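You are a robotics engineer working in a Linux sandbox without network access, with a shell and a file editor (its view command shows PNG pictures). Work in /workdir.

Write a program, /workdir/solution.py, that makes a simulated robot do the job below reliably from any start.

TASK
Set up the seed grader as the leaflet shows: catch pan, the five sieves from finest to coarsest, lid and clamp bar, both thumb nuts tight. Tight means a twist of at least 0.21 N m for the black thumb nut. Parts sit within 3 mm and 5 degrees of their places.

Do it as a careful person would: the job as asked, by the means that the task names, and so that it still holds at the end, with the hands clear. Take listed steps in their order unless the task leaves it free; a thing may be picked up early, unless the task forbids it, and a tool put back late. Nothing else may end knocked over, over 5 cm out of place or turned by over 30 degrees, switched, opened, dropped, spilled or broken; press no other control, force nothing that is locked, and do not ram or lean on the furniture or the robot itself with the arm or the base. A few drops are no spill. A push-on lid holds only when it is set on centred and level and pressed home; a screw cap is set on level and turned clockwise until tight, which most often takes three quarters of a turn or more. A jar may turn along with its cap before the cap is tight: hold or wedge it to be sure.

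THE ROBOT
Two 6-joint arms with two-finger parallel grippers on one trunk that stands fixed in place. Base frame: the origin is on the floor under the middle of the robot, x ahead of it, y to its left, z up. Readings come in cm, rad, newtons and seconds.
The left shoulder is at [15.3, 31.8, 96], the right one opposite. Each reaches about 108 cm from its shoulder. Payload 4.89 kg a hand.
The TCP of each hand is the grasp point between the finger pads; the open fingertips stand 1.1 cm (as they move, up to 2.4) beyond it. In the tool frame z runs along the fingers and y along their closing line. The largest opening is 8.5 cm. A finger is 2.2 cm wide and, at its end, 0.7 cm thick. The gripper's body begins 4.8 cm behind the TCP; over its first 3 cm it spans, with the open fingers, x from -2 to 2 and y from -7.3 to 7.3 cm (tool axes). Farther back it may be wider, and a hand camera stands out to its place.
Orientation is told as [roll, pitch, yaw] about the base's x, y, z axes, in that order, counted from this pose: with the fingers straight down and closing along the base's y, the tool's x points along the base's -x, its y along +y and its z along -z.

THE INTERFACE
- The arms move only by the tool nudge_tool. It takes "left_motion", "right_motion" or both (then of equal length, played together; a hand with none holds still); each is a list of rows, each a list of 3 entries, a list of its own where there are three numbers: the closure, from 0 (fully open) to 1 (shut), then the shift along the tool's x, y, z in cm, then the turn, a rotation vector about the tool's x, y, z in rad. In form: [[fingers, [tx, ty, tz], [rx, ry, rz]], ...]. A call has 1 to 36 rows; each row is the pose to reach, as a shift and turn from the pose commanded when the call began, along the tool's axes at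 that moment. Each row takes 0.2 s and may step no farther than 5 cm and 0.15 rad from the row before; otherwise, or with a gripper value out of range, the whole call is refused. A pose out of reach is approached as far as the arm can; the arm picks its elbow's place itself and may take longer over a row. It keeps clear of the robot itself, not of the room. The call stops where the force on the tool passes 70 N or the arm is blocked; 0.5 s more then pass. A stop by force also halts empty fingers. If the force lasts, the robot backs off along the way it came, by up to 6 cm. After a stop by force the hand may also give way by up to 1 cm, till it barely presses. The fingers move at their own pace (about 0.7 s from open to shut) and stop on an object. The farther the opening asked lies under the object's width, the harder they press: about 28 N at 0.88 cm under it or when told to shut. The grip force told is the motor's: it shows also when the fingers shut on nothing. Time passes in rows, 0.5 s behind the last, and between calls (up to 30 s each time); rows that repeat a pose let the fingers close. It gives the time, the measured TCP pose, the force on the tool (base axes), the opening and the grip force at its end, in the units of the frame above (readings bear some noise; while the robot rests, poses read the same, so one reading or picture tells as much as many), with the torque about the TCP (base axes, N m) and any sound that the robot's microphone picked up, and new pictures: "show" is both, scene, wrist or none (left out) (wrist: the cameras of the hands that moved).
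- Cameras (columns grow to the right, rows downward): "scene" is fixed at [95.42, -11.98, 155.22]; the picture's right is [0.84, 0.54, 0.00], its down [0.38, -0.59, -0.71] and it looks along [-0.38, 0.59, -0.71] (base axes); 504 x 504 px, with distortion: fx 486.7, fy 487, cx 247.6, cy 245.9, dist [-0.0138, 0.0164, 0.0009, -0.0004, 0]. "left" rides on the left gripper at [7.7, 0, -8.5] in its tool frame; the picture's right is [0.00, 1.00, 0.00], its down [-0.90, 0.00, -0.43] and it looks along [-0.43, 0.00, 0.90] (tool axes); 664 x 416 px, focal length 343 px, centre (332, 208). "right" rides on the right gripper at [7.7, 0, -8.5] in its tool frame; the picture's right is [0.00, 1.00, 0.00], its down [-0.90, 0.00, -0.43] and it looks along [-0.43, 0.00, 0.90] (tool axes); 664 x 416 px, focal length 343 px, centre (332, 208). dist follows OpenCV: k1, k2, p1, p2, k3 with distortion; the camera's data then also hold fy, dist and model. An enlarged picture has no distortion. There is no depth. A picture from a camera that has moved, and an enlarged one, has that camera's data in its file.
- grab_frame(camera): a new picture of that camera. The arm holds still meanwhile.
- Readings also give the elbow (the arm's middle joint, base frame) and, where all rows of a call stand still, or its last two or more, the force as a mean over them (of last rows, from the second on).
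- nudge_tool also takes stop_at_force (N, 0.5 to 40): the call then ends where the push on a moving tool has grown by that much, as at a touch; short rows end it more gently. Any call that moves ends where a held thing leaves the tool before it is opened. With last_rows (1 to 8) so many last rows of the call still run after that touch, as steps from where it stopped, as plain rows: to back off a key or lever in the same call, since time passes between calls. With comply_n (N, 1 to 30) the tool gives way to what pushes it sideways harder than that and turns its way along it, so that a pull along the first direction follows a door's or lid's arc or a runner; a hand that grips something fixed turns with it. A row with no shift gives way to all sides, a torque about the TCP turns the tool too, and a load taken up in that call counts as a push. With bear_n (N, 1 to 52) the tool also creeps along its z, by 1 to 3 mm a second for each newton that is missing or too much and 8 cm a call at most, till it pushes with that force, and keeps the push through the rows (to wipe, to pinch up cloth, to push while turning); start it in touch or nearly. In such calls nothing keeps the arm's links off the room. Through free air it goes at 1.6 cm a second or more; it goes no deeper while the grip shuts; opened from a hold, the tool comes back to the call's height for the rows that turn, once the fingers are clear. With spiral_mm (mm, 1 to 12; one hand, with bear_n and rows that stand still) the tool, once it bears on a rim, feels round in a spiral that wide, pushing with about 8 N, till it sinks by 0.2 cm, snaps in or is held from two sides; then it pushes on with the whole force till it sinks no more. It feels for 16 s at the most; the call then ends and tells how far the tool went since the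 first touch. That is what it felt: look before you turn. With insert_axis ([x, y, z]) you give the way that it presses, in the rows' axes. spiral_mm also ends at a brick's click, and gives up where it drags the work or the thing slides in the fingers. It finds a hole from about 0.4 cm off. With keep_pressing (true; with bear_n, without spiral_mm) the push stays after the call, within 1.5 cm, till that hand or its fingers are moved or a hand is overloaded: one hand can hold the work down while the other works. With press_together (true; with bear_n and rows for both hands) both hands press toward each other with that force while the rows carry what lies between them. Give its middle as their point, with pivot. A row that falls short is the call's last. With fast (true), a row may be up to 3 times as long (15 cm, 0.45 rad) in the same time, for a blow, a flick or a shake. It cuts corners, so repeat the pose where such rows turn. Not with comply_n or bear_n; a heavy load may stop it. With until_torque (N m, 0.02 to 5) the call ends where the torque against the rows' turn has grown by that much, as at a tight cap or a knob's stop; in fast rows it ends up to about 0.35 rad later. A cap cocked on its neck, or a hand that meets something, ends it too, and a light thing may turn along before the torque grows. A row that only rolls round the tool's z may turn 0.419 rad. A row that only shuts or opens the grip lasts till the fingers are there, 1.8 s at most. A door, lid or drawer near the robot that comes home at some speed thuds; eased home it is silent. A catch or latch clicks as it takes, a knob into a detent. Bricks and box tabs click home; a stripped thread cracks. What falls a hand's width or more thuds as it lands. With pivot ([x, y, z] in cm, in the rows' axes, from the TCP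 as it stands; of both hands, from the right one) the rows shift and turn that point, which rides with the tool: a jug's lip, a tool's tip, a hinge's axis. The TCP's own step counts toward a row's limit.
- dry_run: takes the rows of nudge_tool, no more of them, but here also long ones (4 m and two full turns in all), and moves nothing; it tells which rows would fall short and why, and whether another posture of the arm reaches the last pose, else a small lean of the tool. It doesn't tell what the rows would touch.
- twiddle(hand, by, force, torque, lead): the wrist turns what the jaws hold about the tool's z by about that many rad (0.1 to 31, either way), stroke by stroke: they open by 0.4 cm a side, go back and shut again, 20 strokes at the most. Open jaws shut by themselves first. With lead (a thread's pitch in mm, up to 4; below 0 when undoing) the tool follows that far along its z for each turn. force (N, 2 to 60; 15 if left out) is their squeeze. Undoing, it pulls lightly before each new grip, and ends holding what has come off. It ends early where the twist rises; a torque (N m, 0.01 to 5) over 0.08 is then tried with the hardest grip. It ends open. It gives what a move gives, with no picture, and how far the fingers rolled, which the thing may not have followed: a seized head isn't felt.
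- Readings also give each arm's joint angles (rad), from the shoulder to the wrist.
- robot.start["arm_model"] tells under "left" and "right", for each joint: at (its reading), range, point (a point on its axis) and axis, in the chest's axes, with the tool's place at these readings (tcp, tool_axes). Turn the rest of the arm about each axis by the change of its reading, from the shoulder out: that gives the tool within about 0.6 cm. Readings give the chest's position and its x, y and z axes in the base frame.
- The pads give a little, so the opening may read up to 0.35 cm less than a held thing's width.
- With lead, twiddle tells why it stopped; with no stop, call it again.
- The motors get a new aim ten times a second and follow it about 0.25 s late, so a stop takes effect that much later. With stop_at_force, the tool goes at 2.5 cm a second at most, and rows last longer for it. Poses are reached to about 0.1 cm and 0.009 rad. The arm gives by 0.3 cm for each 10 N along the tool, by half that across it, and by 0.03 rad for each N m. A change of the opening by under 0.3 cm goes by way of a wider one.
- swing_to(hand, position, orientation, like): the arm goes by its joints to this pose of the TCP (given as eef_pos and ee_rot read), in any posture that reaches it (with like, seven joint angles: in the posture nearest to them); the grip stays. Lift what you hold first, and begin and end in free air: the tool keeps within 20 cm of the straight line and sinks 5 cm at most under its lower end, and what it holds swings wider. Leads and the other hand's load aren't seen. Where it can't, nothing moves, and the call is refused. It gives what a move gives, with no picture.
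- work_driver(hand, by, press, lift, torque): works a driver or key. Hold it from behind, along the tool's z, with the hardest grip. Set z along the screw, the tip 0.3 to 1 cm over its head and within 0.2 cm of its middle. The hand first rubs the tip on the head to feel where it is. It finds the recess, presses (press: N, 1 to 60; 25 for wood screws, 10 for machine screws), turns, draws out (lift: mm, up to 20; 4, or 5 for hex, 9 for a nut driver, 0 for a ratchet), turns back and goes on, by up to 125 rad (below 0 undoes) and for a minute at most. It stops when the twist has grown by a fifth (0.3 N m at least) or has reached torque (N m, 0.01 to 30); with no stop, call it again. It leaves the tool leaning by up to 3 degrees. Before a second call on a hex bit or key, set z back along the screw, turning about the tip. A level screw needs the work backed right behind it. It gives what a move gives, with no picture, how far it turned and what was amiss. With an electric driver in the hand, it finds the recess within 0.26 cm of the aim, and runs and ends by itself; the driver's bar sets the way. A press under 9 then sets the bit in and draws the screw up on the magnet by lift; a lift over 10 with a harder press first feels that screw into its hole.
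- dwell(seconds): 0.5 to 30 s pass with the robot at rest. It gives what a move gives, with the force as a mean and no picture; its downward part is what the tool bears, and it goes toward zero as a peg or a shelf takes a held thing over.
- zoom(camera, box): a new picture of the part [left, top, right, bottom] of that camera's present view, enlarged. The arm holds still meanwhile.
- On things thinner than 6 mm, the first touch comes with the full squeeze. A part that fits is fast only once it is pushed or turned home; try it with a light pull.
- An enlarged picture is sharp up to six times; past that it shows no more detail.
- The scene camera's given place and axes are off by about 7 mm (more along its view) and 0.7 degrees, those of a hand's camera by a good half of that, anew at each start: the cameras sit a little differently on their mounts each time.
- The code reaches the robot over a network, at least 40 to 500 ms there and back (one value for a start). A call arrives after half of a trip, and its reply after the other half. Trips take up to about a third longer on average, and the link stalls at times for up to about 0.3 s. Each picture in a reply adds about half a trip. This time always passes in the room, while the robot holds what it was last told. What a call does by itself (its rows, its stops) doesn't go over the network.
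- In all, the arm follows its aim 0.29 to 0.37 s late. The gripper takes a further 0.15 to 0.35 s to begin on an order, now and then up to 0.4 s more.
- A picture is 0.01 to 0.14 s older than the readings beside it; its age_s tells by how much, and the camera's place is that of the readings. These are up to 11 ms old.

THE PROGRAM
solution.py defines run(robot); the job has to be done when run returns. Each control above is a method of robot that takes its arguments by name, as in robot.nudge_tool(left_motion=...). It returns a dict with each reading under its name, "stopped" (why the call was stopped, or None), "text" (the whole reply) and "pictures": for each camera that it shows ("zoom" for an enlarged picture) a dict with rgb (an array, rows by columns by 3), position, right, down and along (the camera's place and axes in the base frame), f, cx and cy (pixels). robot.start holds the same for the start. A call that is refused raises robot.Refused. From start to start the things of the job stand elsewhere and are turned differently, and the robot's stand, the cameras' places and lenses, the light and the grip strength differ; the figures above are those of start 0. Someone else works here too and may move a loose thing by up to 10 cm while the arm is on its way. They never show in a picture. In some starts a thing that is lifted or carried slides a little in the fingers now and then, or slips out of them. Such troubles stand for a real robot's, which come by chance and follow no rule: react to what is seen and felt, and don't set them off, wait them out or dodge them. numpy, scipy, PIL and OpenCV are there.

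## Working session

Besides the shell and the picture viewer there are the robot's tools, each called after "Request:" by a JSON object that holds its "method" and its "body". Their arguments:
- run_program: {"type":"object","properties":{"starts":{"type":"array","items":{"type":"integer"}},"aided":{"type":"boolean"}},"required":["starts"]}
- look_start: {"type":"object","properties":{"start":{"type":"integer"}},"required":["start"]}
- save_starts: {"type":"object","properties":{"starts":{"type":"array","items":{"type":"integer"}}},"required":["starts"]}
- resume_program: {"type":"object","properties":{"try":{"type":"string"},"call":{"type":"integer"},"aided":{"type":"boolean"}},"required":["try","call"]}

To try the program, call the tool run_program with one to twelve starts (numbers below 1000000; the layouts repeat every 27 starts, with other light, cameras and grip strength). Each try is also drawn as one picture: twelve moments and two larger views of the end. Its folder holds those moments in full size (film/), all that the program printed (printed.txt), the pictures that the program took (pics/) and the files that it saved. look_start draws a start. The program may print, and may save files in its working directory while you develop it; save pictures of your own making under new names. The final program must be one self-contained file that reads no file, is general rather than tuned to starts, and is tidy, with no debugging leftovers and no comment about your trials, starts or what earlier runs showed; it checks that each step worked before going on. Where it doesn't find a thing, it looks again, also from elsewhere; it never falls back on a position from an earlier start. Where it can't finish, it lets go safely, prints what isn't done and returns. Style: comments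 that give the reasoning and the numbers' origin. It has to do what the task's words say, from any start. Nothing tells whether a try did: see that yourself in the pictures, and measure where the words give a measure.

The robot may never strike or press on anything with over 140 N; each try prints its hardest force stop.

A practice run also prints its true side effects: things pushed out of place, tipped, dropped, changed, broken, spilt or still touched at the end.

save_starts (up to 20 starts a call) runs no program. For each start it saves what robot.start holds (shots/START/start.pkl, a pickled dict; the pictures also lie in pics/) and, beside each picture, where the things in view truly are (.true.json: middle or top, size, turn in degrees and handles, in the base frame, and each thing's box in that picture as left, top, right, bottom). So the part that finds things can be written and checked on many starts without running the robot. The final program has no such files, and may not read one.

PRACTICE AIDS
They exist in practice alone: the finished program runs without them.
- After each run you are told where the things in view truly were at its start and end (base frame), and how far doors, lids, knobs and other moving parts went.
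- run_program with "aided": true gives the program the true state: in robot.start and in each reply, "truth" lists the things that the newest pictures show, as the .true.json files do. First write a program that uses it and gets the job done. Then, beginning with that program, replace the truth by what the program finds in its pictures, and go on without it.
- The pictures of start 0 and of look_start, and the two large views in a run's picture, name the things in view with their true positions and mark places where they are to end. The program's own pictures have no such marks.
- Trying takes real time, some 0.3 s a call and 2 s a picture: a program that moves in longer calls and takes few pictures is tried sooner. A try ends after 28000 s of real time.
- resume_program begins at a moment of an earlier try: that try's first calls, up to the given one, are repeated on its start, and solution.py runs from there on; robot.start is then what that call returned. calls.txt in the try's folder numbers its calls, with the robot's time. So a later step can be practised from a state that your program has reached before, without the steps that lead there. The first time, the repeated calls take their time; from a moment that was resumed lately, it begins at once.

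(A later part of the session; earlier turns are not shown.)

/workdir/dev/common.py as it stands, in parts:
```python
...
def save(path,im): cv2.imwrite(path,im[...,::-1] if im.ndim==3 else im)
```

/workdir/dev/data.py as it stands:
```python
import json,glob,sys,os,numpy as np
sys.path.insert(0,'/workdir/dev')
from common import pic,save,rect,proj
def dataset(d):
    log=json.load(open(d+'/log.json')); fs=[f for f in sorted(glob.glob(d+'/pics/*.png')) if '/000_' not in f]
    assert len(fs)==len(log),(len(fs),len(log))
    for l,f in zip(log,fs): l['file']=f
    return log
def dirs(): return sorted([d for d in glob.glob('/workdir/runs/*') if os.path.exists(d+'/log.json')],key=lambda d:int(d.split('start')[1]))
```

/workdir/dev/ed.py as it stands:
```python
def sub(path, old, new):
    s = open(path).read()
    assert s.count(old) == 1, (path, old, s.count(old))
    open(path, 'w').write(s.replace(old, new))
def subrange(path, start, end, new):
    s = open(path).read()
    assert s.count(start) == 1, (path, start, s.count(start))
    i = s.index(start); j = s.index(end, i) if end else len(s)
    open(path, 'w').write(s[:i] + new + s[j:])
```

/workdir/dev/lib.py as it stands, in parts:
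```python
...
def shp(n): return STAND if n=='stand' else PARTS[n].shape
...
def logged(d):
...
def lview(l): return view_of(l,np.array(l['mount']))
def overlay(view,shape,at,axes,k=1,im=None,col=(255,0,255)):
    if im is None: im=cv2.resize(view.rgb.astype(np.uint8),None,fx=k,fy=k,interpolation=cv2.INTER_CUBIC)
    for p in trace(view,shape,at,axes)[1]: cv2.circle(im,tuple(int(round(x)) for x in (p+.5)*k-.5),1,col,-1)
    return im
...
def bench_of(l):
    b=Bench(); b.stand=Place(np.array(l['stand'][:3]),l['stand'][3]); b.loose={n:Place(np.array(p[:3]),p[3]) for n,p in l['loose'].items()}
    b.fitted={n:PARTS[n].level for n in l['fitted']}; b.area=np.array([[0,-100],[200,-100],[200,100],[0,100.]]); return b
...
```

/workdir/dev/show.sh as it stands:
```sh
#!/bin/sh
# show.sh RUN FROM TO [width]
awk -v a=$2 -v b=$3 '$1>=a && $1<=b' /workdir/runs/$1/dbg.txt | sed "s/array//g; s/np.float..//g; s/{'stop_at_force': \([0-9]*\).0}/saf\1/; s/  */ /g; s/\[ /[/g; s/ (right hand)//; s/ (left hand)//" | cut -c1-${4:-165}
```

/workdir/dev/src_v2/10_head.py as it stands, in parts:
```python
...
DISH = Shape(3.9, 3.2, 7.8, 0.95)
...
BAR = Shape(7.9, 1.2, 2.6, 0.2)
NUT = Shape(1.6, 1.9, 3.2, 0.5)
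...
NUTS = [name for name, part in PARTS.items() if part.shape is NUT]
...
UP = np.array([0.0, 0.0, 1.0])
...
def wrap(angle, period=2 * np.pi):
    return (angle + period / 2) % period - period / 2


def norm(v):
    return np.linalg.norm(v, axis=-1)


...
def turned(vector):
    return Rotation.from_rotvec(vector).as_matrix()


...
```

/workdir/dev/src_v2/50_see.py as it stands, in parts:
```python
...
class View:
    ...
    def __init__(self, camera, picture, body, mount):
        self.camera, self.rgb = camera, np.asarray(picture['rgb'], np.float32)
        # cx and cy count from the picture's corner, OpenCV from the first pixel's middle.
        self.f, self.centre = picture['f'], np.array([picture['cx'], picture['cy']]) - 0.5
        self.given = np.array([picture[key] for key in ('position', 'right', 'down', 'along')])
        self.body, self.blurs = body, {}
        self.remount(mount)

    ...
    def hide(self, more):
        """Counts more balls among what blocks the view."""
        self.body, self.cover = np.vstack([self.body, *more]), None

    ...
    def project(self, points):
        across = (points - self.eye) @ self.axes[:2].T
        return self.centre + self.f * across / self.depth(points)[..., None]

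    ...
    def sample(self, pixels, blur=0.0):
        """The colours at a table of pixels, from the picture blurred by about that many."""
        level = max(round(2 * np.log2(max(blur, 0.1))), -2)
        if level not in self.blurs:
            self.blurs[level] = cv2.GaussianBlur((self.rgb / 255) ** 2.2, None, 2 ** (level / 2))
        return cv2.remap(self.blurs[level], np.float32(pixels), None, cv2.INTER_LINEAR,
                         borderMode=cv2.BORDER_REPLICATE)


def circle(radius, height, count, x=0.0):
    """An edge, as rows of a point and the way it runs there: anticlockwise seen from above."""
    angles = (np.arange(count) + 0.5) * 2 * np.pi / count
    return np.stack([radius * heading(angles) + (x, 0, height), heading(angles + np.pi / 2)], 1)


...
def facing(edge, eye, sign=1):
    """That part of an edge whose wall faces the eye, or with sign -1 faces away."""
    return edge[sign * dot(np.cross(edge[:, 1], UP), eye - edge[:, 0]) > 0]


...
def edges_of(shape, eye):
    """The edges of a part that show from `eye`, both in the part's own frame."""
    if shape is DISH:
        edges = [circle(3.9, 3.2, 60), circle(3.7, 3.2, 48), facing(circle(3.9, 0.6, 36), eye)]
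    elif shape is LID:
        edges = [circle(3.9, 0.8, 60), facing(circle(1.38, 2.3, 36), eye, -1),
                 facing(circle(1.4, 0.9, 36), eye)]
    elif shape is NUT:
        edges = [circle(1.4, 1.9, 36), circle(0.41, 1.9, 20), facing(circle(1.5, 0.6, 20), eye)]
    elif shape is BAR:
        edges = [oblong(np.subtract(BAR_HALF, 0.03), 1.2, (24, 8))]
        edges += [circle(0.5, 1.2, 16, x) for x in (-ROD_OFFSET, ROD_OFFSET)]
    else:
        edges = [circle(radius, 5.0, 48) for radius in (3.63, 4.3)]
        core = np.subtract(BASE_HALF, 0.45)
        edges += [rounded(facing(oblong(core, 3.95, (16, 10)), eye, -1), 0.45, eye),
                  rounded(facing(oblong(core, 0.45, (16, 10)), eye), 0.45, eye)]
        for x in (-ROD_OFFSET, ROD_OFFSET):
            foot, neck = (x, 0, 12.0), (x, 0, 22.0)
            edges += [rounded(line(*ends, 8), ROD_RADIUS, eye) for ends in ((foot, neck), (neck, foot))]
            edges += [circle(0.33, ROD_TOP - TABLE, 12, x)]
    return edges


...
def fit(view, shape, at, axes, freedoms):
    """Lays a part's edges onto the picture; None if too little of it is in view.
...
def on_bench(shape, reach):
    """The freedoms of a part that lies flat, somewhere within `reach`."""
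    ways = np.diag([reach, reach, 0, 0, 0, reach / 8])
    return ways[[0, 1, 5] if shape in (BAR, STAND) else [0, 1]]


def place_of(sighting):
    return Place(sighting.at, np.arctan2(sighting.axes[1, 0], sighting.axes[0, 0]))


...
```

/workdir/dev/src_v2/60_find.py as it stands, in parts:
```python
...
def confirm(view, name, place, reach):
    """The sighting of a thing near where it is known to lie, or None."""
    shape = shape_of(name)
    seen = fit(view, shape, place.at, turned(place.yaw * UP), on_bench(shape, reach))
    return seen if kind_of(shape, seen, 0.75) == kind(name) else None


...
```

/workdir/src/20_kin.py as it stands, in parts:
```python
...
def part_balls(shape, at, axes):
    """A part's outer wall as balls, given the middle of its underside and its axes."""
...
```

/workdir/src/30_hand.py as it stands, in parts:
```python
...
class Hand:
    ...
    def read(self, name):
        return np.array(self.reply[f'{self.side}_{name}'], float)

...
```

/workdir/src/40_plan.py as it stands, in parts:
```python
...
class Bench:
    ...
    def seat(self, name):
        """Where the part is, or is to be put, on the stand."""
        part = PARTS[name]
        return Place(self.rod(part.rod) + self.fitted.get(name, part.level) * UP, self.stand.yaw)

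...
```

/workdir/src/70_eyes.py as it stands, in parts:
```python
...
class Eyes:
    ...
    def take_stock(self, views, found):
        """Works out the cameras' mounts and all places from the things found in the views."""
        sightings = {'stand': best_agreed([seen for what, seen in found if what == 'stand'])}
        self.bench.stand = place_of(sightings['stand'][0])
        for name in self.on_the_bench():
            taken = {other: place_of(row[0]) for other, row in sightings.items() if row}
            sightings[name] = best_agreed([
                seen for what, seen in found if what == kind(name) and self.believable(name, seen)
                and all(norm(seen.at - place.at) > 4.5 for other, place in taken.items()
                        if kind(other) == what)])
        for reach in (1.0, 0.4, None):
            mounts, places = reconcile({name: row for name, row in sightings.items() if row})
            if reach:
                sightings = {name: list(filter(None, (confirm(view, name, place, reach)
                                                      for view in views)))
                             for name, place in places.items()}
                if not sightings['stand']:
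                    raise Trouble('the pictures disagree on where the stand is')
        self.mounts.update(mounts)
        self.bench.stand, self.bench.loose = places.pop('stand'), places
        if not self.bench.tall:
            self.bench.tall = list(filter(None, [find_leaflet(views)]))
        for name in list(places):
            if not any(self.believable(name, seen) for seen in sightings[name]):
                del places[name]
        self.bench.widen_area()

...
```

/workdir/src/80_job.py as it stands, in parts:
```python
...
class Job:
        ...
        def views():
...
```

```bash
cd /workdir; dev/show.sh 027_start7 405 470 150
```

```text
405 r t 1011.0 18 [86.64 -0.92 101.29 0. -0.35 1.5 ] e [-0.07 0.02 0. ] F [0.6 0.7 -0.9] T [0.01 0. -0.01] g 4.61 saf7 
406 r t 1012.5 1 [86.68 -0.94 101.31 -0. -0.35 1.5 ] e [0. -0.01 0.02] F [3. -0.4 1. ] T [-0.02 0. -0.02] g 3.09 
407 r t 1013.7 2 [86.68 -0.94 101.31 -0. -0.35 1.5 ] e [0. -0.01 0.02] F [2.5 0.6 0.3] T [0.01 -0.03 -0.02] g 3.09 
408 r t 1014.6 1 [86.69 -0.94 101.31 0. -0.35 1.5 ] e [-0.03 -0.01 0.01] F [1.3 0.6 0.1] T [-0.02 0. 0.01] g 3.09 
409 r t 1019.6 21 [86.72 -0.93 101.27 0. -0.34 -0.59] e [0. -0. 0.08] F [-7.3 -1.8 1.8] T [0.03 -0.01 0.03] g 3.09 {'until_torque': 0.25} 
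410 r t 1021.8 1 [86.7 -0.93 101.26 0. -0.34 -0.59] e [-0.02 -0. 0.07] F [0.2 0. 0.2] T [-0.02 -0.02 0.03] g 4.63 
411 r t 1026.1 18 [86.71 -0.92 101.21 0. -0.35 1.5 ] e [0. 0.02 -0.04] F [0.1 0.8 0.9] T [-0.01 0.03 0. ] g 4.6 saf7 
412 r t 1028.3 1 [86.71 -0.93 101.19 0. -0.35 1.5 ] e [0. 0. -0.04] F [0.2 0.2 -0.2] T [0.01 0. 0.01] g 3.09 
413 r t 1033.2 21 [86.69 -0.92 101.16 0. -0.35 -0.59] e [-0.02 0.01 0.01] F [-1.9 0.7 2.6] T [0.01 -0.01 0. ] g 3.09 {'until_torque': 0.25} 
414 r t 1034.8 1 [86.76 -0.94 101.07 0. -0.35 -0.59] e [0.05 -0.01 -0.08] F [-0.2 -0.2 -0.2] T [0. 0.01 0.01] g 4.61 
415 r t 1039.1 18 [86.74 -0.92 101.16 -0. -0.35 1.5 ] e [0.04 -0. -0.05] F [0.5 0.3 -0.2] T [-0.02 -0.01 -0.02] g 4.61 saf7 
416 r t 1040.7 1 [86.72 -0.94 101.12 0.01 -0.34 1.5 ] e [-0. -0.02 -0.06] F [-1.8 0.2 -0.7] T [0. -0.04 0.01] g 3.09 
417 r t 1045.6 21 [86.73 -0.95 101.09 0. -0.34 -0.59] e [0.01 -0.03 -0.01] F [-3.1 -0.9 0.4] T [0.23 0.05 0.02] g 3.09 {'until_torque': 0.25} 
418 r t 1046.9 1 [86.73 -0.95 101.08 -0.01 -0.35 -0.59] e [0.01 -0.03 -0.02] F [-0.4 0.7 0.4] T [0.02 -0.03 -0.02] g 4.6 
419 r t 1051.3 18 [86.73 -1. 101.23 0. -0.34 1.5 ] e [0.01 -0.05 0.07] F [-0.9 -0.2 -0.3] T [0. -0.01 0.02] g 4.6 saf7 
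420 r t 1053.3 1 [86.7 -0.97 101.21 0.01 -0.34 1.5 ] e [-0.03 0. 0.01] F [-1.2 0.1 -0.3] T [0.01 0.04 0. ] g 3.09 
421 r t 1058.2 21 [86.67 -0.91 101.18 0. -0.35 -0.59] e [-0.06 0.06 0.12] F [-6. -0.1 1.9] T [0.19 0.12 0.06] g 3.09 {'until_torque': 0.25} 
422 r t 1060.0 1 [86.65 -0.91 101.18 0. -0.35 -0.59] e [-0.08 0.06 0.12] F [0.2 0.5 -0.6] T [-0.04 0.04 -0.02] g 4.66 
423 r t 1064.3 18 [86.77 -0.88 101.08 0. -0.35 1.5 ] e [0.07 0.05 -0.04] F [-0.1 0.1 -0.5] T [0.03 0.01 0.01] g 4.6 saf7 
424 r t 1065.6 1 [86.73 -0.87 101.04 0.01 -0.35 1.5 ] e [-0. 0.03 -0.06] F [-0.1 0.4 -0.3] T [-0.02 0.03 -0.04] g 3.07 
425 r t 1070.6 21 [86.75 -0.94 101.01 0.01 -0.35 -0.59] e [0.02 -0.04 -0.01] F [-2.3 -3.1 0. ] T [0.02 0.01 0.01] g 3.07 {'until_torque': 0.25} 
426 r t 1071.9 1 [86.72 -0.88 101.02 0.01 -0.35 -0.59] e [-0.01 0.02 -0. ] F [0.5 -0.2 0.7] T [0.04 -0.01 0.03] g 4.61 
427 r t 1076.3 18 [86.65 -0.91 101.1 0. -0.35 1.5 ] e [-0.07 0. 0.02] F [0.1 0.4 0.5] T [0.02 0.02 0.02] g 4.61 saf7 
428 r t 1078.5 1 [86.69 -0.93 101.08 0. -0.35 1.5 ] e [0. -0.02 -0.01] F [0.7 -0.3 0.5] T [0. -0.01 -0.01] g 3.09 
429 r t 1083.4 21 [86.68 -0.92 101.02 0.01 -0.35 -0.59] e [-0.01 -0.01 0.04] F [-1.3 1.8 2.7] T [-0.01 0.08 0.03] g 3.09 {'until_torque': 0.25} 
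430 r t 1084.7 1 [86.69 -0.97 100.93 0.01 -0.35 -0.59] e [0. -0.06 -0.05] F [-0.3 -0.4 0.3] T [-0.01 0. 0.01] g 4.65 
431 r t 1089.1 18 [86.69 -0.94 101.02 0. -0.35 1.5 ] e [0. -0.02 -0.02] F [0. 0. 0.7] T [0.02 -0.04 0. ] g 4.59 saf7 
432 r t 1091.0 1 [86.7 -0.94 100.99 0. -0.35 1.5 ] e [0.01 -0.01 -0.04] F [-0.1 0.2 0.7] T [-0.01 0.08 0.03] g 3.09 
433 r t 1096.0 21 [86.72 -0.93 100.94 0. -0.35 -0.59] e [0.03 0. 0. ] F [-1.4 -0.5 -0.4] T [0.06 0.02 0.05] g 3.09 {'until_torque': 0.25} 
434 r t 1097.3 1 [86.72 -0.94 100.93 0. -0.35 -0.59] e [0.03 -0.01 -0.01] F [0.6 0.2 -0.5] T [-0.02 0.02 0.02] g 4.61 
435 r t 1101.7 18 [86.71 -0.97 101.06 0. -0.35 1.5 ] e [-0. -0.03 0.06] F [-0.3 -0.4 0.1] T [-0.02 0.01 -0.02] g 4.61 saf7 
436 r t 1103.7 1 [86.7 -0.99 101.05 0. -0.35 1.5 ] e [-0.01 -0.04 0.02] F [0. -0.1 -0.1] T [-0.03 0.03 0. ] g 3.1 
437 r t 1108.6 21 [86.68 -0.91 101.03 0. -0.34 -0.59] e [-0.03 0.04 0.13] F [-4.2 -1.8 2.8] T [0.02 0.02 0.03] g 3.1 {'until_torque': 0.25} 
438 r t 1110.5 1 [86.67 -0.92 101.03 0. -0.34 -0.59] e [-0.04 0.03 0.13] F [0.2 0.9 -0.7] T [0.01 0.02 0.03] g 4.62 
439 r t 1114.9 18 [86.68 -0.96 100.91 -0.01 -0.35 1.5 ] e [-0.03 -0.02 -0.05] F [0.3 0.1 0. ] T [-0.01 0.02 0. ] g 4.62 saf7 
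440 r t 1116.9 1 [86.69 -0.98 100.91 -0. -0.35 1.5 ] e [-0.01 -0.03 -0.02] F [0.7 0. 0.7] T [0.02 0.02 -0.02] g 3.07 
441 r t 1121.8 21 [86.67 -0.91 100.88 0. -0.34 -0.59] e [-0.03 0.04 0.03] F [-3.2 2.7 0.5] T [0.04 0.05 0.05] g 3.07 {'until_torque': 0.25} 
442 r t 1123.2 1 [86.7 -0.96 100.88 -0. -0.35 -0.59] e [0. -0.01 0.03] F [-0.3 0.2 0.4] T [0.01 -0.02 0.05] g 4.63 
443 r t 1127.5 18 [86.68 -0.93 100.95 0. -0.35 1.5 ] e [-0.02 0.01 0.04] F [0.3 0. 0.8] T [0.04 -0.03 0. ] g 4.63 saf7 
444 r t 1129.5 1 [86.7 -0.94 100.98 0. -0.35 1.5 ] e [0.01 -0.01 0.05] F [0.3 -0.6 0.3] T [0. -0.01 -0.03] g 3.09 
445 r t 1134.4 21 [86.7 -0.93 100.94 -0. -0.35 -0.59] e [0.01 0. 0.13] F [-0.2 2. 4.2] T [-0.04 0.11 0.06] g 3.09 {'until_torque': 0.25} 
446 r t 1136.2 1 [86.7 -0.93 100.94 -0. -0.35 -0.59] e [0.01 0. 0.13] F [0.7 0.3 0.5] T [-0.01 0.01 0.01] g 4.62 
447 r t 1140.5 18 [86.78 -0.9 100.87 -0. -0.35 1.51] e [0.08 0.03 -0. ] F [0.6 0.9 -0.3] T [-0.05 -0.01 -0.01] g 4.57 saf7 
448 r t 1142.5 1 [86.7 -0.87 100.85 0. -0.35 1.5 ] e [-0.04 0.05 -0.02] F [-3.1 0.1 0.7] T [-0.01 0.04 0.02] g 3.06 
449 r t 1143.6 2 [86.7 -0.87 100.85 0. -0.35 1.5 ] e [-0.04 0.05 -0.02] F [-2.4 0.5 -0.2] T [0.01 0.03 0.04] g 3.06 
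450 r t 1144.6 1 [86.7 -0.87 100.85 0. -0.35 1.5 ] e [-0. 0.05 -0.04] F [-3.5 0.5 0.4] T [0.01 0.06 0.02] g 3.06 
451 r t 1149.5 21 [86.72 -0.92 100.81 0. -0.35 -0.59] e [0.02 -0. 0.04] F [-0.1 0.1 3.2] T [0.05 0.05 0.14] g 3.06 {'until_torque': 0.25} 
452 r t 1151.1 1 [86.74 -0.94 100.69 0. -0.35 -0.59] e [0.04 -0.02 -0.08] F [0.6 -0.2 0.1] T [0.04 0. 0. ] g 4.56 
453 r t 1155.4 18 [86.77 -0.95 100.81 0. -0.35 1.5 ] e [0.07 -0.05 -0.02] F [0.1 0.7 -1. ] T [0.01 -0.02 0.01] g 4.56 saf7 
454 r t 1156.7 1 [86.72 -0.97 100.79 0. -0.35 1.5 ] e [-0.01 -0.04 -0.03] F [0.5 0.2 0. ] T [-0.02 -0.01 0.04] g 3.07 
455 r t 1158.3 21 [86.7 -0.96 100.8 0. -0.35 1.27] e [0. 0. 0.] F [-3.3 1. 0.3] T [-0.06 -0.02 -0.25] g 3.07 {'until_torque': 0.25} stopped in row 3: 
456 r t 1159.8 4 [86.7 -0.96 100.8 0. -0.35 1.24] e [0. 0. 0.] F [-1.1 0.5 0.5] T [-0.21 -0.18 0.19] g 3.07 
457 r t 1161.4 4 [86.69 -0.96 100.8 0. -0.35 1.19] e [-0.01 0. 0. ] F [2.6 -0.4 0.6] T [0.07 0.01 0.23] g 3.07 
458 r t 1162.9 4 [86.69 -0.96 100.79 -0. -0.35 1.15] e [-0.01 0. -0.01] F [1.1 -0.1 0.3] T [0.19 0.23 0.24] g 3.07 
459 r t 1164.4 4 [86.69 -0.94 100.79 -0. -0.35 1.09] e [-0.01 0.02 -0.01] F [1.7 0.2 0.5] T [-0.21 -0.19 0.29] g 3.11 
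460 r t 1166.0 4 [86.69 -0.93 100.79 -0.01 -0.35 1.05] e [-0.01 0.03 -0.01] F [1. 0.7 1.5] T [0.28 0.18 0.37] g 3.11 
461 r t 1167.5 4 [86.73 -0.91 100.78 -0. -0.35 0.99] e [0.03 0.05 -0.02] F [2.7 -0.1 -0.4] T [0.19 0.04 0.21] g 3.11 
462 r t 1169.1 4 [86.76 -0.87 100.78 -0. -0.35 0.94] e [0.06 0.09 -0.02] F [3.9 3.6 1. ] T [0.2 -0.09 0.32] g 3.17 
463 r t 1170.6 4 [86.77 -0.86 100.75 0. -0.36 0.89] e [0.07 0.1 -0.05] F [3.6 6.6 0.2] T [0.2 -0.06 0.22] g 3.2 
464 r t 1172.2 4 [86.75 -0.9 100.77 0.01 -0.35 0.83] e [0.05 0.06 -0.03] F [2.1 2.9 -0.2] T [0.18 0.07 0.15] g 3.2 
465 r t 1173.7 4 [86.7 -0.95 100.76 0.01 -0.35 0.79] e [0. 0.01 -0.04] F [-3.7 2.2 0.8] T [0.11 0.11 0.2 ] g 3.2 
466 r t 1175.2 4 [86.66 -0.99 100.75 0.01 -0.35 0.73] e [-0.04 -0.03 -0.05] F [-1.4 0.4 -1.2] T [-0.01 0.03 0.12] g 3.2 
467 r t 1176.8 4 [86.7 -0.95 100.75 0. -0.35 0.68] e [0. 0.01 -0.05] F [-3.3 -0.3 -0.8] T [-0.14 -0.07 0.06] g 3.2 
468 r t 1178.1 1 [86.72 -0.95 100.77 0. -0.35 0.68] e [0.02 0.01 -0.03] F [-1.1 0. -0.2] T [0.02 0.01 0.01] g 4.6 
469 r t 1180.2 7 [86.63 -0.97 100.8 -0.01 -0.35 1.51] e [-0.08 -0.02 -0.03] F [0.2 -0.1 0.8] T [-0.01 -0.01 -0.01] g 4.59 saf7 
470 r t 1182.2 1 [86.67 -0.99 100.79 -0.01 -0.34 1.52] e [0. -0.03 -0.02] F [2.2 1. 0.2] T [-0.07 -0.08 0.12] g 3.1 
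```

```bash
cd /workdir; dev/show.sh 027_start2 18 34 260; cat runs/027_start2/printed.txt | head -8 | cut -c1-400; python3 -c "import mujoco" 2>&1 | tail -1; python3 -c "
from PIL import Image; import glob
print({Image.open(f).size for f in glob.glob('/workdir/runs/027_start2/pics/*.png')})"
```

```text
18 l t 51.2 45 [61.04 51.64 105.22 0. -0. 2.27] e [0.03 0.04 0.02] F [0.1 0.3 -0.4] T [-0.01 0. 0.04] g 8.54 
20 r t 54.7 1 [44. -41.97 112.03 0. 0. 0. ] e [0. 0.03 0.03] F [-0.8 -0.5 -0.8] T [0.03 0.01 0.02] g 8.54 
21 l t 60.9 28 [43.97 42.02 112.01 0. -0. 0.01] e [-0.03 0.02 0.01] F [-0.3 -0.5 0. ] T [0.02 -0.02 -0.02] g 8.54 
22 r t 68.8 36 [59.21 21.38 109.64 0.01 -0.17 0.87] e [-0. -0. -0.02] F [0.4 -0.2 0.4] T [-0.05 -0.03 0.01] g 8.54 
24 r t 73.1 6 [54.09 15.3 109.66 -0. -0.17 0.87] e [0.02 0.05 -0. ] F [0.6 -0.2 -0.3] T [-0.03 0.05 -0.03] g 8.54 
25 r t 77.4 21 [23.48 30.17 109.28 0. -0.49 0.55] e [0. 0. 0.] F [-0.4 0. -0.1] T [-0.03 -0.01 -0.01] g 8.54 ['right hand out of reach, approached as far as the arm can: row 18 (row 18: the arm would meet the other arm; short by 1.3 cm and 0.017 rad)']
25 TROUBLE the right arm was short of its goal
26 r t 84.5 32 [40.23 -24.73 108.71 0. -0.01 0.26] e [0.03 -0.05 -0.02] F [-0.2 0.2 -0.3] T [-0.02 0. 0.03] g 8.54 
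27 r t 87.3 11 [44.03 -42.06 111.87 0. -0.01 0. ] e [0.03 -0.06 -0.13] F [1.1 -0.4 0. ] T [0. -0.01 0.01] g 8.54 
33 l t 96.2 1 [43.99 42.04 112. 0. -0. -0. ] e [-0.01 0.04 0. ] F [-0.2 0.1 -0.4] T [0.02 -0.01 0. ] g 8.54 
34 l t 99.3 12 [39.03 56.76 111.35 0. 0. 0.87] e [-0.02 0.08 -0.01] F [-0.1 0.4 -0.9] T [0. 0.05 -0.01] g 8.54 
Mishap: the right arm was short of its goal.
Mishap: the right arm was short of its goal.
Mishap: the right arm was short of its goal.
Mishap: the right arm was short of its goal.
Mishap: the right arm was short of its goal.
Mishap: the right arm was short of its goal.
Not done: the catch pan is not in place.
Not done: the blue sieve is not in place.
{(504, 504), (664, 416)}
```

```bash
cd /workdir; grep -h -E "LOAD (first|second)" runs/027_*/dbg.txt | sed "s/array//g; s/  */ /g" | awk '{print}' | cut -c1-150 | awk 'NR%4==0' | head -40; grep -n -E "TROUBLE|PLAN" runs/027_start10/dbg.txt | tail -12 | cut -c1-150
```

```text
310 LOAD first nut [0. 0. 0.] 0.0 sup [0.52 0.57] TRUE-est (([ 0.07, 0.05, -0.01]), 1)
331 LOAD second nut [0. 0. 0.] 0.0 sup [0.14 0.22] TRUE-est (([-0.31, -0.07, -0.05]), 4)
335 LOAD second nut [0. 0. 0.] 0.0 sup [0.17 0.24] TRUE-est (([-0.31, -0.07, 0.05]), 3)
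243 LOAD first nut [0. 0. 0.] 0.0 sup [0.61 0.61] TRUE-est (([ 0.09, -0.02, 0.02]), 1)
263 LOAD second nut [0. 0. 0.] 0.0 sup [0.62 0.63] TRUE-est (([0.09, 0.01, 0.01]), 1)
296 LOAD first nut [0. 0. 0.] 0.0 sup [0.53 0.57] TRUE-est (([-0.05, -0.03, 0.04]), 8)
316 LOAD second nut [0. 0. 0.] 0.0 sup [0.69 0.67] TRUE-est (([0.05, 0.05, 0.02]), 3)
324 LOAD second nut [0. 0. 0.] 0.0 sup [0.58 0.59] TRUE-est (([ 0.12, 0.03, -0.03]), 0)
289 LOAD first nut [0. 0. 0.] 0.0 sup [0.73 0.75] TRUE-est (([ 0.05, 0.09, -0.04]), 1)
310 LOAD second nut [0. 0. 0.] 0.0 sup [0.59 0.58] TRUE-est (([-0.01, -0.02, 0.06]), 0)
273 LOAD first nut [0. 0. 0.] 0.0 sup [0.71 0.71] TRUE-est (([-0.04, -0.08, -0.01]), 0)
281 LOAD first nut [0. 0. 0.] 0.0 sup [0.65 0.66] TRUE-est (([-0.01, -0.05, -0.02]), 1)
302 LOAD second nut [0. 0. 0.] 0.0 sup [0.69 0.69] TRUE-est (([-0.05, -0.11, 0.02]), 1)
314 LOAD second nut [0. 0. 0.] 0.0 sup [0.69 0.69] TRUE-est (([ 0. , -0.06, -0.02]), 1)
326 LOAD second nut [0. 0. 0.] 0.0 sup [0.67 0.68] TRUE-est (([-0. , -0.02, 0.01]), 1)
338 LOAD second nut [0. 0. 0.] 0.0 sup [0.69 0.71] TRUE-est (([-0.04, 0. , 0.02]), 1)
350 LOAD second nut [0. 0. 0.] 0.0 sup [0.68 0.68] TRUE-est (([-0.01, -0.05, -0.01]), 1)
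362 LOAD second nut [0. 0. 0.] 0.0 sup [0.7 0.71] TRUE-est (([-0.04, -0.09, 0.01]), 0)
374 LOAD second nut [0. 0. 0.] 0.0 sup [0.69 0.69] TRUE-est (([-0.03, -0.09, -0.01]), 1)
386 LOAD second nut [0. 0. 0.] 0.0 sup [0.68 0.69] TRUE-est (([-0.04, -0.09, 0. ]), 1)
398 LOAD second nut [0. 0. 0.] 0.0 sup [0.68 0.69] TRUE-est (([-0. , -0.04, 0.01]), 1)
410 LOAD second nut [0. 0. 0.] 0.0 sup [0.68 0.69] TRUE-est (([ 0.01, -0.05, -0.01]), 1)
422 LOAD second nut [0. 0. 0.] 0.0 sup [0.71 0.7 ] TRUE-est (([-0.02, -0.01, 0.01]), 1)
434 LOAD second nut [0. 0. 0.] 0.0 sup [0.69 0.69] TRUE-est (([-0.04, -0.07, 0.02]), 1)
446 LOAD second nut [0. 0. 0.] 0.0 sup [0.69 0.69] TRUE-est (([-0.02, -0. , -0.02]), 1)
458 LOAD second nut [0. 0. 0.] 0.0 sup [0.69 0.69] TRUE-est (([-0.08, -0.08, -0. ]), 1)
470 LOAD second nut [0. 0. 0.] 0.0 sup [0.68 0.68] TRUE-est (([ 0.01, -0. , -0.01]), 1)
482 LOAD second nut [0. 0. 0.] 0.0 sup [0.7 0.69] TRUE-est (([-0.08, -0.06, 0.01]), 1)
494 LOAD second nut [0. 0. 0.] 0.0 sup [0.69 0.69] TRUE-est (([-0.05, -0.05, -0.01]), 0)
506 LOAD second nut [0. 0. 0.] 0.0 sup [0.69 0.68] TRUE-est (([-0.04, -0.09, 0.03]), 1)
518 LOAD second nut [0. 0. 0.] 0.0 sup [0.69 0.69] TRUE-est (([-0.06, -0.05, 0.01]), 1)
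530 LOAD second nut [0. 0. 0.] 0.0 sup [0.69 0.7 ] TRUE-est (([-0.03, -0.09, -0.02]), 1)
542 LOAD second nut [0. 0. 0.] 0.0 sup [0.69 0.69] TRUE-est (([-0.02, -0.09, -0. ]), 0)
554 LOAD second nut [0. 0. 0.] 0.0 sup [0.7 0.7] TRUE-est (([ 0.01, -0.07, 0.03]), 0)
566 LOAD second nut [0. 0. 0.] 0.0 sup [0.68 0.68] TRUE-est (([-0.06, -0.09, 0.01]), 1)
577 LOAD second nut [0. 0. 0.] 0.0 sup [0.71 0.7 ] TRUE-est (([ 0.01, -0.1 , 0.06]), 1)
604 LOAD second nut [0. 0. 0.] 0.0 sup [0.6 0.6] TRUE-est (([ 0.07, -0.04, -0.04]), 0)
612 LOAD second nut [0. 0. 0.] 0.0 sup [0.59 0.6 ] TRUE-est (([ 0.07, -0.07, -0. ]), 0)
264 LOAD first nut [0. 0. 0.] 0.0 sup [0.55 0.53] TRUE-est (([-0.08, -0.08, 0.04]), 0)
286 LOAD second nut [0. 0. 0.] 0.0 sup [0.63 0.63] TRUE-est (([-0.08, -0.06, 0.01]), 1)
186:185 PLAN orange sieve right -8 0.0 0.0 None
208:205 PLAN red sieve right -10 0.0 0.0 None
230:225 PLAN lid right -12 0.0 0.0 None
253:246 PLAN clamp bar right 45 0.0 0.0 None
304:294 PLAN first nut left -16 0.0 0.0 None
329:318 PLAN second nut right -10 0.0 0.0 None
342:331 TROUBLE the second nut does not show in the fingers as it should
344:332 TROUBLE the second nut does not show in the fingers as it should
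346:333 TROUBLE the second nut does not show in the fingers as it should
348:334 TROUBLE the second nut does not show in the fingers as it should
350:335 TROUBLE the second nut does not show in the fingers as it should
352:336 TROUBLE the second nut does not show in the fingers as it should
```

```bash
cd /workdir; cat > dev/t.py <<'E'
from lib import *
L=[l for l in logged('/workdir/runs/027_start10') if l['held'] and 'nut' in l['held'][0]]
ims=[]
for l in L[-9:-3]:
    v=lview(l); n,at,ax,p=l['held']; c=v.project(at+1.5*UP).astype(int); print(l['n'],c)
    im=overlay(v,NUT,at,ax,3)
    im=(255*(im/255)**0.7).astype(np.uint8)
    im=np.pad(im,((0,300),(0,0),(0,0)))
    ims.append(im[3*c[1]-240:3*c[1]+240,3*c[0]-260:3*c[0]+260])
from PIL import Image
Image.fromarray(np.vstack([np.hstack(ims[:3]),np.hstack(ims[3:])])).save('/tmp/a.png')
E
python3 dev/t.py
```

```text
312 [328 280]
327 [338 282]
329 [337 284]
331 [339 283]
332 [339 283]
333 [339 283]
```

View /tmp/a.png

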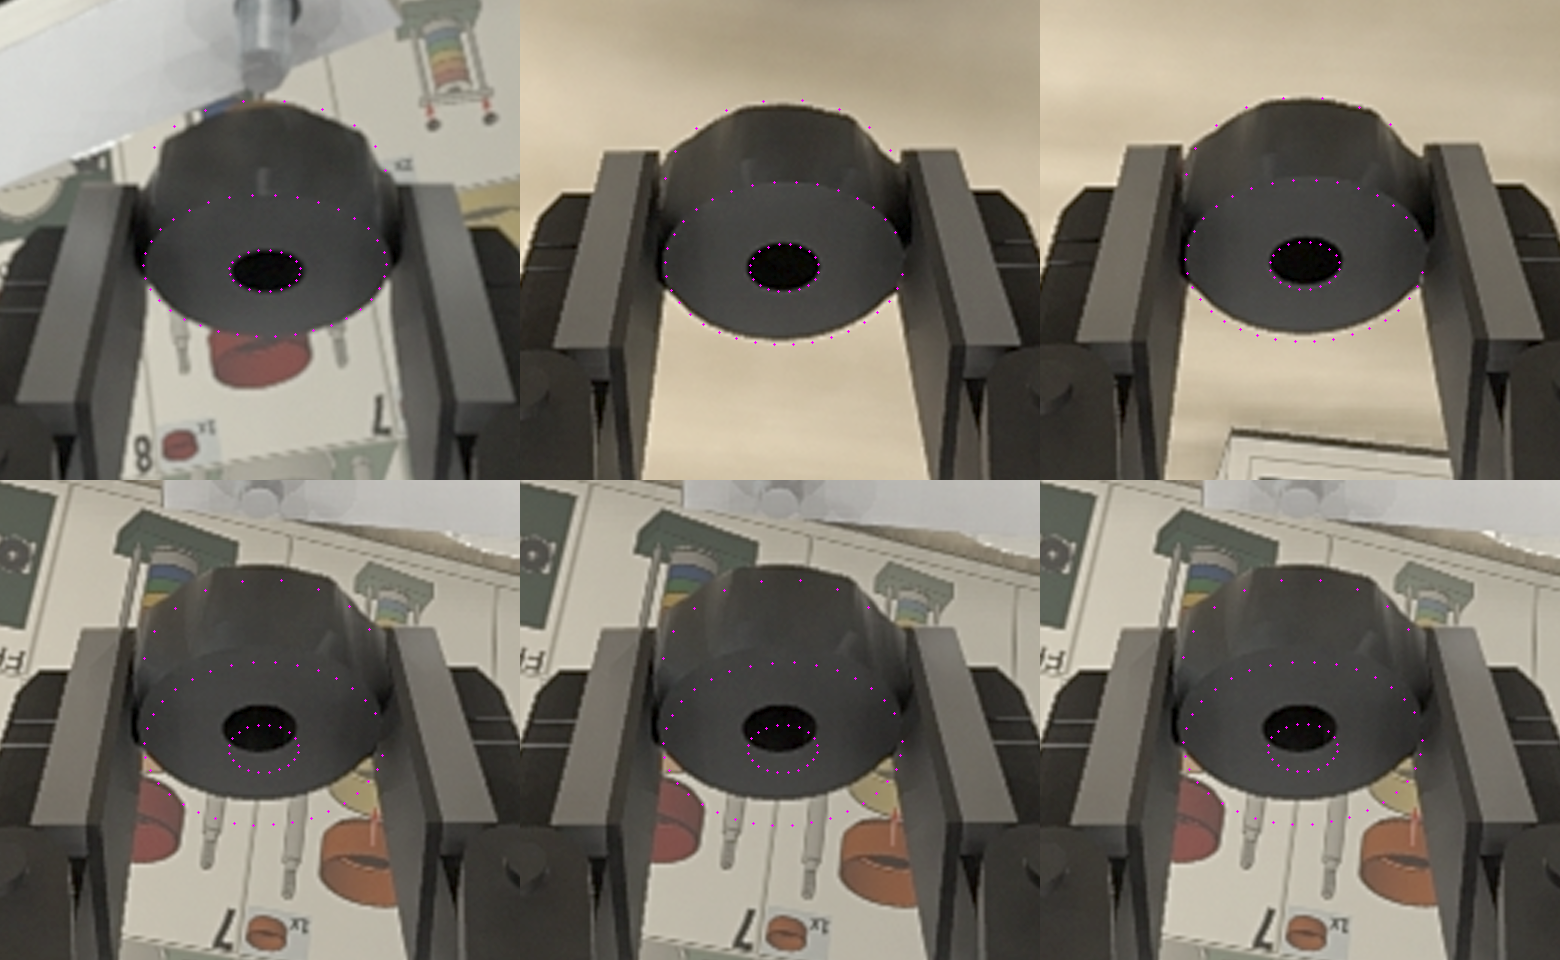

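```bash
cd /workdir; cat > /tmp/e.py <<'E'
exec(open('dev/ed.py').read())
f='src/50_see.py'
sub(f,"self.camera, self.rgb = camera, np.asarray(picture['rgb'], np.float32)","self.camera, self.rgb = camera, np.asarray(picture['rgb'], np.uint8)")
sub(f,"        self.body, self.blurs = body, {}\n","        self.body = body\n")
subrange(f,"        level = max(round(2 * np.log2","\n\ndef circle",'''        picture = blurred(self, max(round(2 * np.log2(max(blur, 0.1))), -2))
        return cv2.remap(picture, np.float32(pixels), None, cv2.INTER_LINEAR,
                         borderMode=cv2.BORDER_REPLICATE)


@lru_cache(maxsize=10)
def blurred(view, level):
    """The picture in linear light, where an edge lies at the middle of its slope."""
    linear = cv2.LUT(view.rgb, np.linspace(0, 1, 256, dtype=np.float32) ** 2.2)
    return cv2.GaussianBlur(linear, None, 2 ** (level / 2))
''')
f='src/70_eyes.py'
sub(f,'''                sightings = {name: list(filter(None, (confirm(view, name, place, reach)
                                                      for view in views)))
                             for name, place in places.items()}
''','''                rows = [[confirm(view, *item, reach) for item in places.items()] for view in views]
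                sightings = {name: list(filter(None, row)) for name, *row in zip(places, *rows)}
''')
E
python3 /tmp/e.py; cat > dev/t.py <<'E'
from lib import *
rng=np.random.default_rng(0)
L=[l for d in sorted(glob.glob('/workdir/runs/027_start*')) for l in logged(d) if l['held']]
print(len(L))
res={}
R=((0.1, 0.12, 0.1, 0.015),(0.3, 0.12, 0.45, 0.08), (0.5, 0.12, 1.3, 0.25))
for l in L:
    n,at,ax,p=l['held']; sh=shp(n)
    sp=l['d'].endswith('t10') and l['n']in(331,332)
    if not sp and rng.random()>(0.06 if sh is DISH else 0.3): continue
    v=lview(l); Y=turned(p[5]*UP); ways=np.kron(np.eye(2),Y.T)[[0,1,2,4]]
    d=np.array([rng.normal()*.2,0,rng.normal()*.3]); a=rng.normal()*.06
    if sp: d*=0;a=0
    at2=at+Y@d; ax2=turned(a*Y[:,1])@ax
    F=[fit(v,sh,at2,ax2,ways*np.array(r)[:,None]) for r in R]
    s=[f.support if f else 0 for f in F]; e=[norm(f.at-at) if f else 9 for f in F]
    if sp: print(np.array(s),[(f.at-at)@Y for f in F]); continue
    res.setdefault(sh,[]).append((*s,*e,e[np.argmax(s)],e[2*np.argmax(s[::2])]))
for k,r in res.items():
    r=np.array(r); print(k,len(r),np.median(r,0),(r[:,3:]>0.3).mean(0),np.sort(r[:,6])[-5:])
E
python3 dev/t.py
```

```text
533
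[0.17 0.52 0.24] [array([-0.16, -0.04, -0.02]), array([-0.12, -0.07, -0.27]), array([-0.49, -0.08, -0.13])]
[0.09 0.5  0.24] [array([-0.1 ,  0.04, -0.04]), array([-0.11, -0.06, -0.27]), array([-0.54, -0.06, -0.16])]
Shape(radius=3.9, height=3.2, width=7.8, low=0.95) 14 [0.47 0.74 0.74 0.25 0.07 0.06 0.06 0.06] [0.43 0.   0.   0.   0.  ] [0.07 0.07 0.09 0.1  0.18]
Shape(radius=3.9, height=2.4, width=2.7, low=1.1) 9 [0.43 0.77 0.79 0.3  0.06 0.06 0.06 0.06] [0.44 0.11 0.   0.   0.  ] [0.06 0.07 0.09 0.1  0.14]
Shape(radius=7.9, height=1.2, width=2.6, low=0.2) 19 [0.61 0.87 0.88 0.18 0.09 0.09 0.09 0.09] [0.37 0.   0.05 0.   0.05] [0.12 0.12 0.16 0.16 0.2 ]
Shape(radius=1.6, height=1.9, width=3.2, low=0.5) 44 [0.47 0.68 0.68 0.2  0.07 0.07 0.06 0.07] [0.25 0.09 0.16 0.05 0.16] [0.28 0.28 0.3  0.49 1.12]
```

```bash
cd /workdir; cat > dev/t.py <<'E'
from lib import *
import lib
rng=np.random.default_rng(0)
L=[l for d in sorted(glob.glob('/workdir/runs/02[567]_start*')) if os.path.exists(d+'/views.json') for l in logged(d) if l['held'] and 'nut' in l['held'][0] and l.get('truth')]
L=[l for l in L if not(l['d'].endswith('027_start3') and 312<l['n']<580)]
print(len(L))
oe=lib.edges_of
for r1,r2,r3,z3 in ((1.4,.41,1.5,.6),(1.38,.41,1.5,.6),(1.38,.42,1.5,.62),(1.36,.42,1.48,.6)):
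    lib.edges_of=lambda s,eye:[circle(r1, 1.9, 36), circle(r2, 1.9, 20), facing(circle(r3, z3, 20), eye)]
    E=[]
    for l in L:
        n,at,ax,p=l['held']; v=lview(l); Y=turned(p[5]*UP); ways=np.kron(np.eye(2),Y.T)[[0,1,2,4]]
        t=min([t for t in l['truth'] if 'nut' in t['name']],key=lambda t:norm(np.array(t['centre'])-at))
        f=fit(v,NUT,at,ax,ways*np.array((0.3, 0.12, 0.45, 0.08))[:,None])
        E.append([*((f.at+0.95*f.axes[:,2]-t['centre'])@Y),*((f.at-at)@Y),np.degrees(np.arcsin(f.axes[:,2]@Y[:,0])),t['tilt'],f.support])
    E=np.array(E); print(r1,r2,r3,z3,np.median(E,0),E.std(0))
E
python3 dev/t.py
```

```text
113
1.4 0.41 1.5 0.6 [ 0.08  0.02 -0.06  0.09 -0.   -0.04 -1.    1.    0.62] [0.11 0.05 0.09 0.09 0.03 0.1  2.86 2.39 0.07]
1.38 0.41 1.5 0.6 [-0.    0.03  0.1  -0.04 -0.    0.1  -0.82  1.    0.63] [0.14 0.05 0.14 0.12 0.02 0.14 2.96 2.39 0.07]
1.38 0.42 1.5 0.62 [ 0.01  0.03  0.09 -0.03 -0.    0.09 -0.68  1.    0.65] [0.12 0.05 0.12 0.11 0.02 0.12 2.99 2.39 0.07]
1.36 0.42 1.48 0.6 [-0.1   0.02  0.22 -0.13 -0.    0.22 -0.66  1.    0.65] [0.15 0.05 0.16 0.13 0.02 0.16 2.87 2.39 0.07]
```

```bash
cd /workdir; sed -i 's/edges = \[circle(1.4, 1.9, 36), circle(0.41, 1.9, 20)/edges = [circle(1.39, 1.9, 36), circle(0.42, 1.9, 20)/' src/50_see.py; cat > dev/t.py <<'E'
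from lib import *
import re
from PIL import Image
ims=[]
for d in sorted(glob.glob('/workdir/runs/027_start*')):
    ns={int(x.split()[0]):x for x in open(d+'/dbg.txt') if ' SEAT ' in x and 'nut' in x}
    for l in logged(d):
        if l['n'] not in ns: continue
        b=bench_of(l); v=lview(l); T=l['truth']
        st=[t for t in T if 'stand' in t['name']]
        if not st: continue
        st=st[0]; nuts=[n for n in NUTS if n in b.fitted]; out=[]
        for n in nuts:
            t=min([t for t in T if 'nut' in t['name']],key=lambda t:norm(np.array(t['centre'])-b.seat(n).at)); b.fitted[n]=t['centre'][2]-0.95
            f=fit(v,NUT,b.seat(n).at,np.eye(3),on_bench(NUT,2.5)); out.append(f and ((f.at-t['centre'])[:2],round(float(f.support),2)))
        v.hide([part_balls(NUT,b.seat(n).at,np.eye(3)) for n in nuts])
        f=fit(v,BAR,b.seat('clamp bar').at,turned(b.stand.yaw*UP),on_bench(BAR,1.5))
        print(d[-3:],l['n'],'was',(b.stand.at-st['centre'])[:2],'%.1f'%wrap(np.degrees(b.stand.yaw)-st['yaw'],180),'bar',f and ((f.at-st['centre'])[:2],'%.1f %.2f'%(wrap(np.degrees(place_of(f).yaw)-st['yaw'],180),f.support)),out)
        ims.append(v.rgb)
Image.fromarray(np.vstack([np.hstack(ims[i:i+2]) for i in (1,7)])).save('/tmp/a.png')
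E
python3 dev/t.py | sed 's/array//g; s/  */ /g'
```

```text
t10 318 was [-0.11 0.03] -0.4 bar (([-0.14, 0.14]), '-0.4 0.57') [(([-0.11, 0.02]), 0.72)]
t12 251 was [0.01 0.08] -0.2 bar (([-0.02, 0.06]), '0.2 0.58') [(([-0.06, 0.09]), 0.68)]
t12 274 was [0.01 0.08] -0.2 bar None [None, (([-0.04, 0.06]), 0.67)]
t12 381 was [-0.54 -0.37] -5.0 bar None [(([-0. , 0.06]), 0.66), None]
t12 455 was [0.47 0.3 ] -3.8 bar None [None, (([0.01, 0.02]), 0.65)]
t13 306 was [-0.07 0.01] 0.3 bar (([-0.11, 0.1 ]), '0.5 0.89') [(([-0.04, -0.06]), 0.7)]
t13 333 was [-0.07 0.01] 0.3 bar None [(([-0.1 , -0.09]), 0.8), (([-0.11, -0.09]), 0.72)]
t13 425 was [0.03 0.01] -0.7 bar None [(([-0.03, -0.03]), 0.71), (([-0.11, -0.05]), 0.71)]
t13 550 was [-0.08 0.66] 1.6 bar None [(([-0.05, 0.04]), 0.79), (([-0.08, -0.05]), 0.72)]
t19 297 was [0.01 0.03] -0.3 bar None [(([1.42, 2.85]), 0.15)]
t19 320 was [0.01 0.03] -0.3 bar None [(([-0.04, -0.04]), 0.79), (([-0.01, -0.02]), 0.67)]
t19 433 was [ 0.11 -0.07] -0.3 bar None [(([-0.01, 0.02]), 0.71), (([-0.04, 0.01]), 0.72)]
t19 533 was [0.81 0.4 ] -7.1 bar None [(([ 3.78, -1.59]), 0.02), (([-0.01, -0.02]), 0.71)]
rt3 287 was [-0.04 0.03] -0.3 bar None [(([-0.1 , 0.02]), 0.78)]
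rt3 594 was [-0.12 -0.32] -0.4 bar (([-0.04, 0.11]), '-0.2 0.65') [(([-0.07, 0.06]), 0.66)]
rt3 618 was [-0.04 0.11] -0.2 bar None [(([-0.08, 0.01]), 0.76), (([-0.08, 0.04]), 0.62)]
rt3 792 was [-0.04 0.11] -0.2 bar None [(([-0.08, 0.05]), 0.69), (([-0.09, 0.05]), 0.62)]
rt3 887 was [-0.04 0.11] -0.2 bar None [(([-0.05, -0.01]), 0.7), (([-0.07, 0.08]), 0.62)]
rt3 933 was [-0.04 0.01] -0.2 bar None [(([-0.09, -0.04]), 0.71), None]
rt3 1026 was [0.81 0.16] -7.5 bar None [None, (([-0.06, -0.01]), 0.64)]
rt5 274 was [ 0.05 -0.04] 0.4 bar (([-0.05, -0.03]), '0.5 0.78') [(([-2.87, 0.62]), 0.03)]
rt5 294 was [ 0.05 -0.04] -0.6 bar None [None, (([ 0.02, -0.02]), 0.62)]
rt5 320 was [ 0.17 -1.33] -0.2 bar None [(([ 0.25, -3.58]), 0.09), (([ 3.01, -0.72]), 0.07)]
rt5 322 was [-0.03 -0.59] 0.4 bar None [(([ 0.01, -0.18]), 0.76), (([ 0.01, -0.13]), 0.74)]
rt5 393 was [-0.08 -0.18] 0.5 bar None [(([-0.02, -0.09]), 0.68), (([-0.05, -0.05]), 0.78)]
rt5 474 was [-0.08 -0.18] 0.5 bar None [(([ 0.05, -0.12]), 0.73), (([0.06, 0. ]), 0.64)]
rt7 348 was [0.08 0.05] -0.3 bar None [(([-2.62, 1.1 ]), 0.1)]
rt7 369 was [0.08 0.05] -0.3 bar None [(([ 0.05, -0.05]), 0.76), (([0.07, 0.02]), 0.74)]
rt7 516 was [0.08 0.05] -0.3 bar None [(([0.05, 0. ]), 0.67), None]
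rt7 536 was [0.18 1.06] 1.3 bar None [(([0.01, 0.07]), 0.69), (([0.02, 0.06]), 0.67)]
rt7 538 was [-0.07 1.63] -0.8 bar None [None, (([-2.99, 0.16]), 0.24)]
rt7 541 was [-0.07 0.85] -0.8 bar None [None, (([-0.01, 0.05]), 0.59)]
rt7 572 was [-0.32 3.36] 18.1 bar (([-1.95, 3.41]), '22.4 0.09') [(([-3.8 , 0.92]), 0.12)]
rt7 574 was [-0.32 3.36] 18.1 bar None [(([-0.61, 1.79]), 0.2)]
rt7 578 was [-0.32 3.36] 18.1 bar None [(([-2.38, 4.45]), 0.18)]
rt7 583 was [-0.32 3.36] 18.1 bar None [(([-3.79, 3.79]), 0.07)]
rt7 586 was [-0.32 3.36] 18.1 bar (([-0.09, 3.6 ]), '8.7 0.16') [(([-3.03, 3.45]), 0.1)]
rt7 588 was [-0.32 3.36] 18.1 bar None [(([-0.17, 3.36]), 0.07)]
rt7 592 was [-0.32 3.36] 18.1 bar (([-0.71, 4.07]), '15.5 0.10') [(([0.4 , 4.01]), 0.02)]
rt7 597 was [-0.32 3.36] 18.1 bar (([-2.04, 3.68]), '21.1 0.14') [(([-2.09, 3.55]), 0.2)]
```

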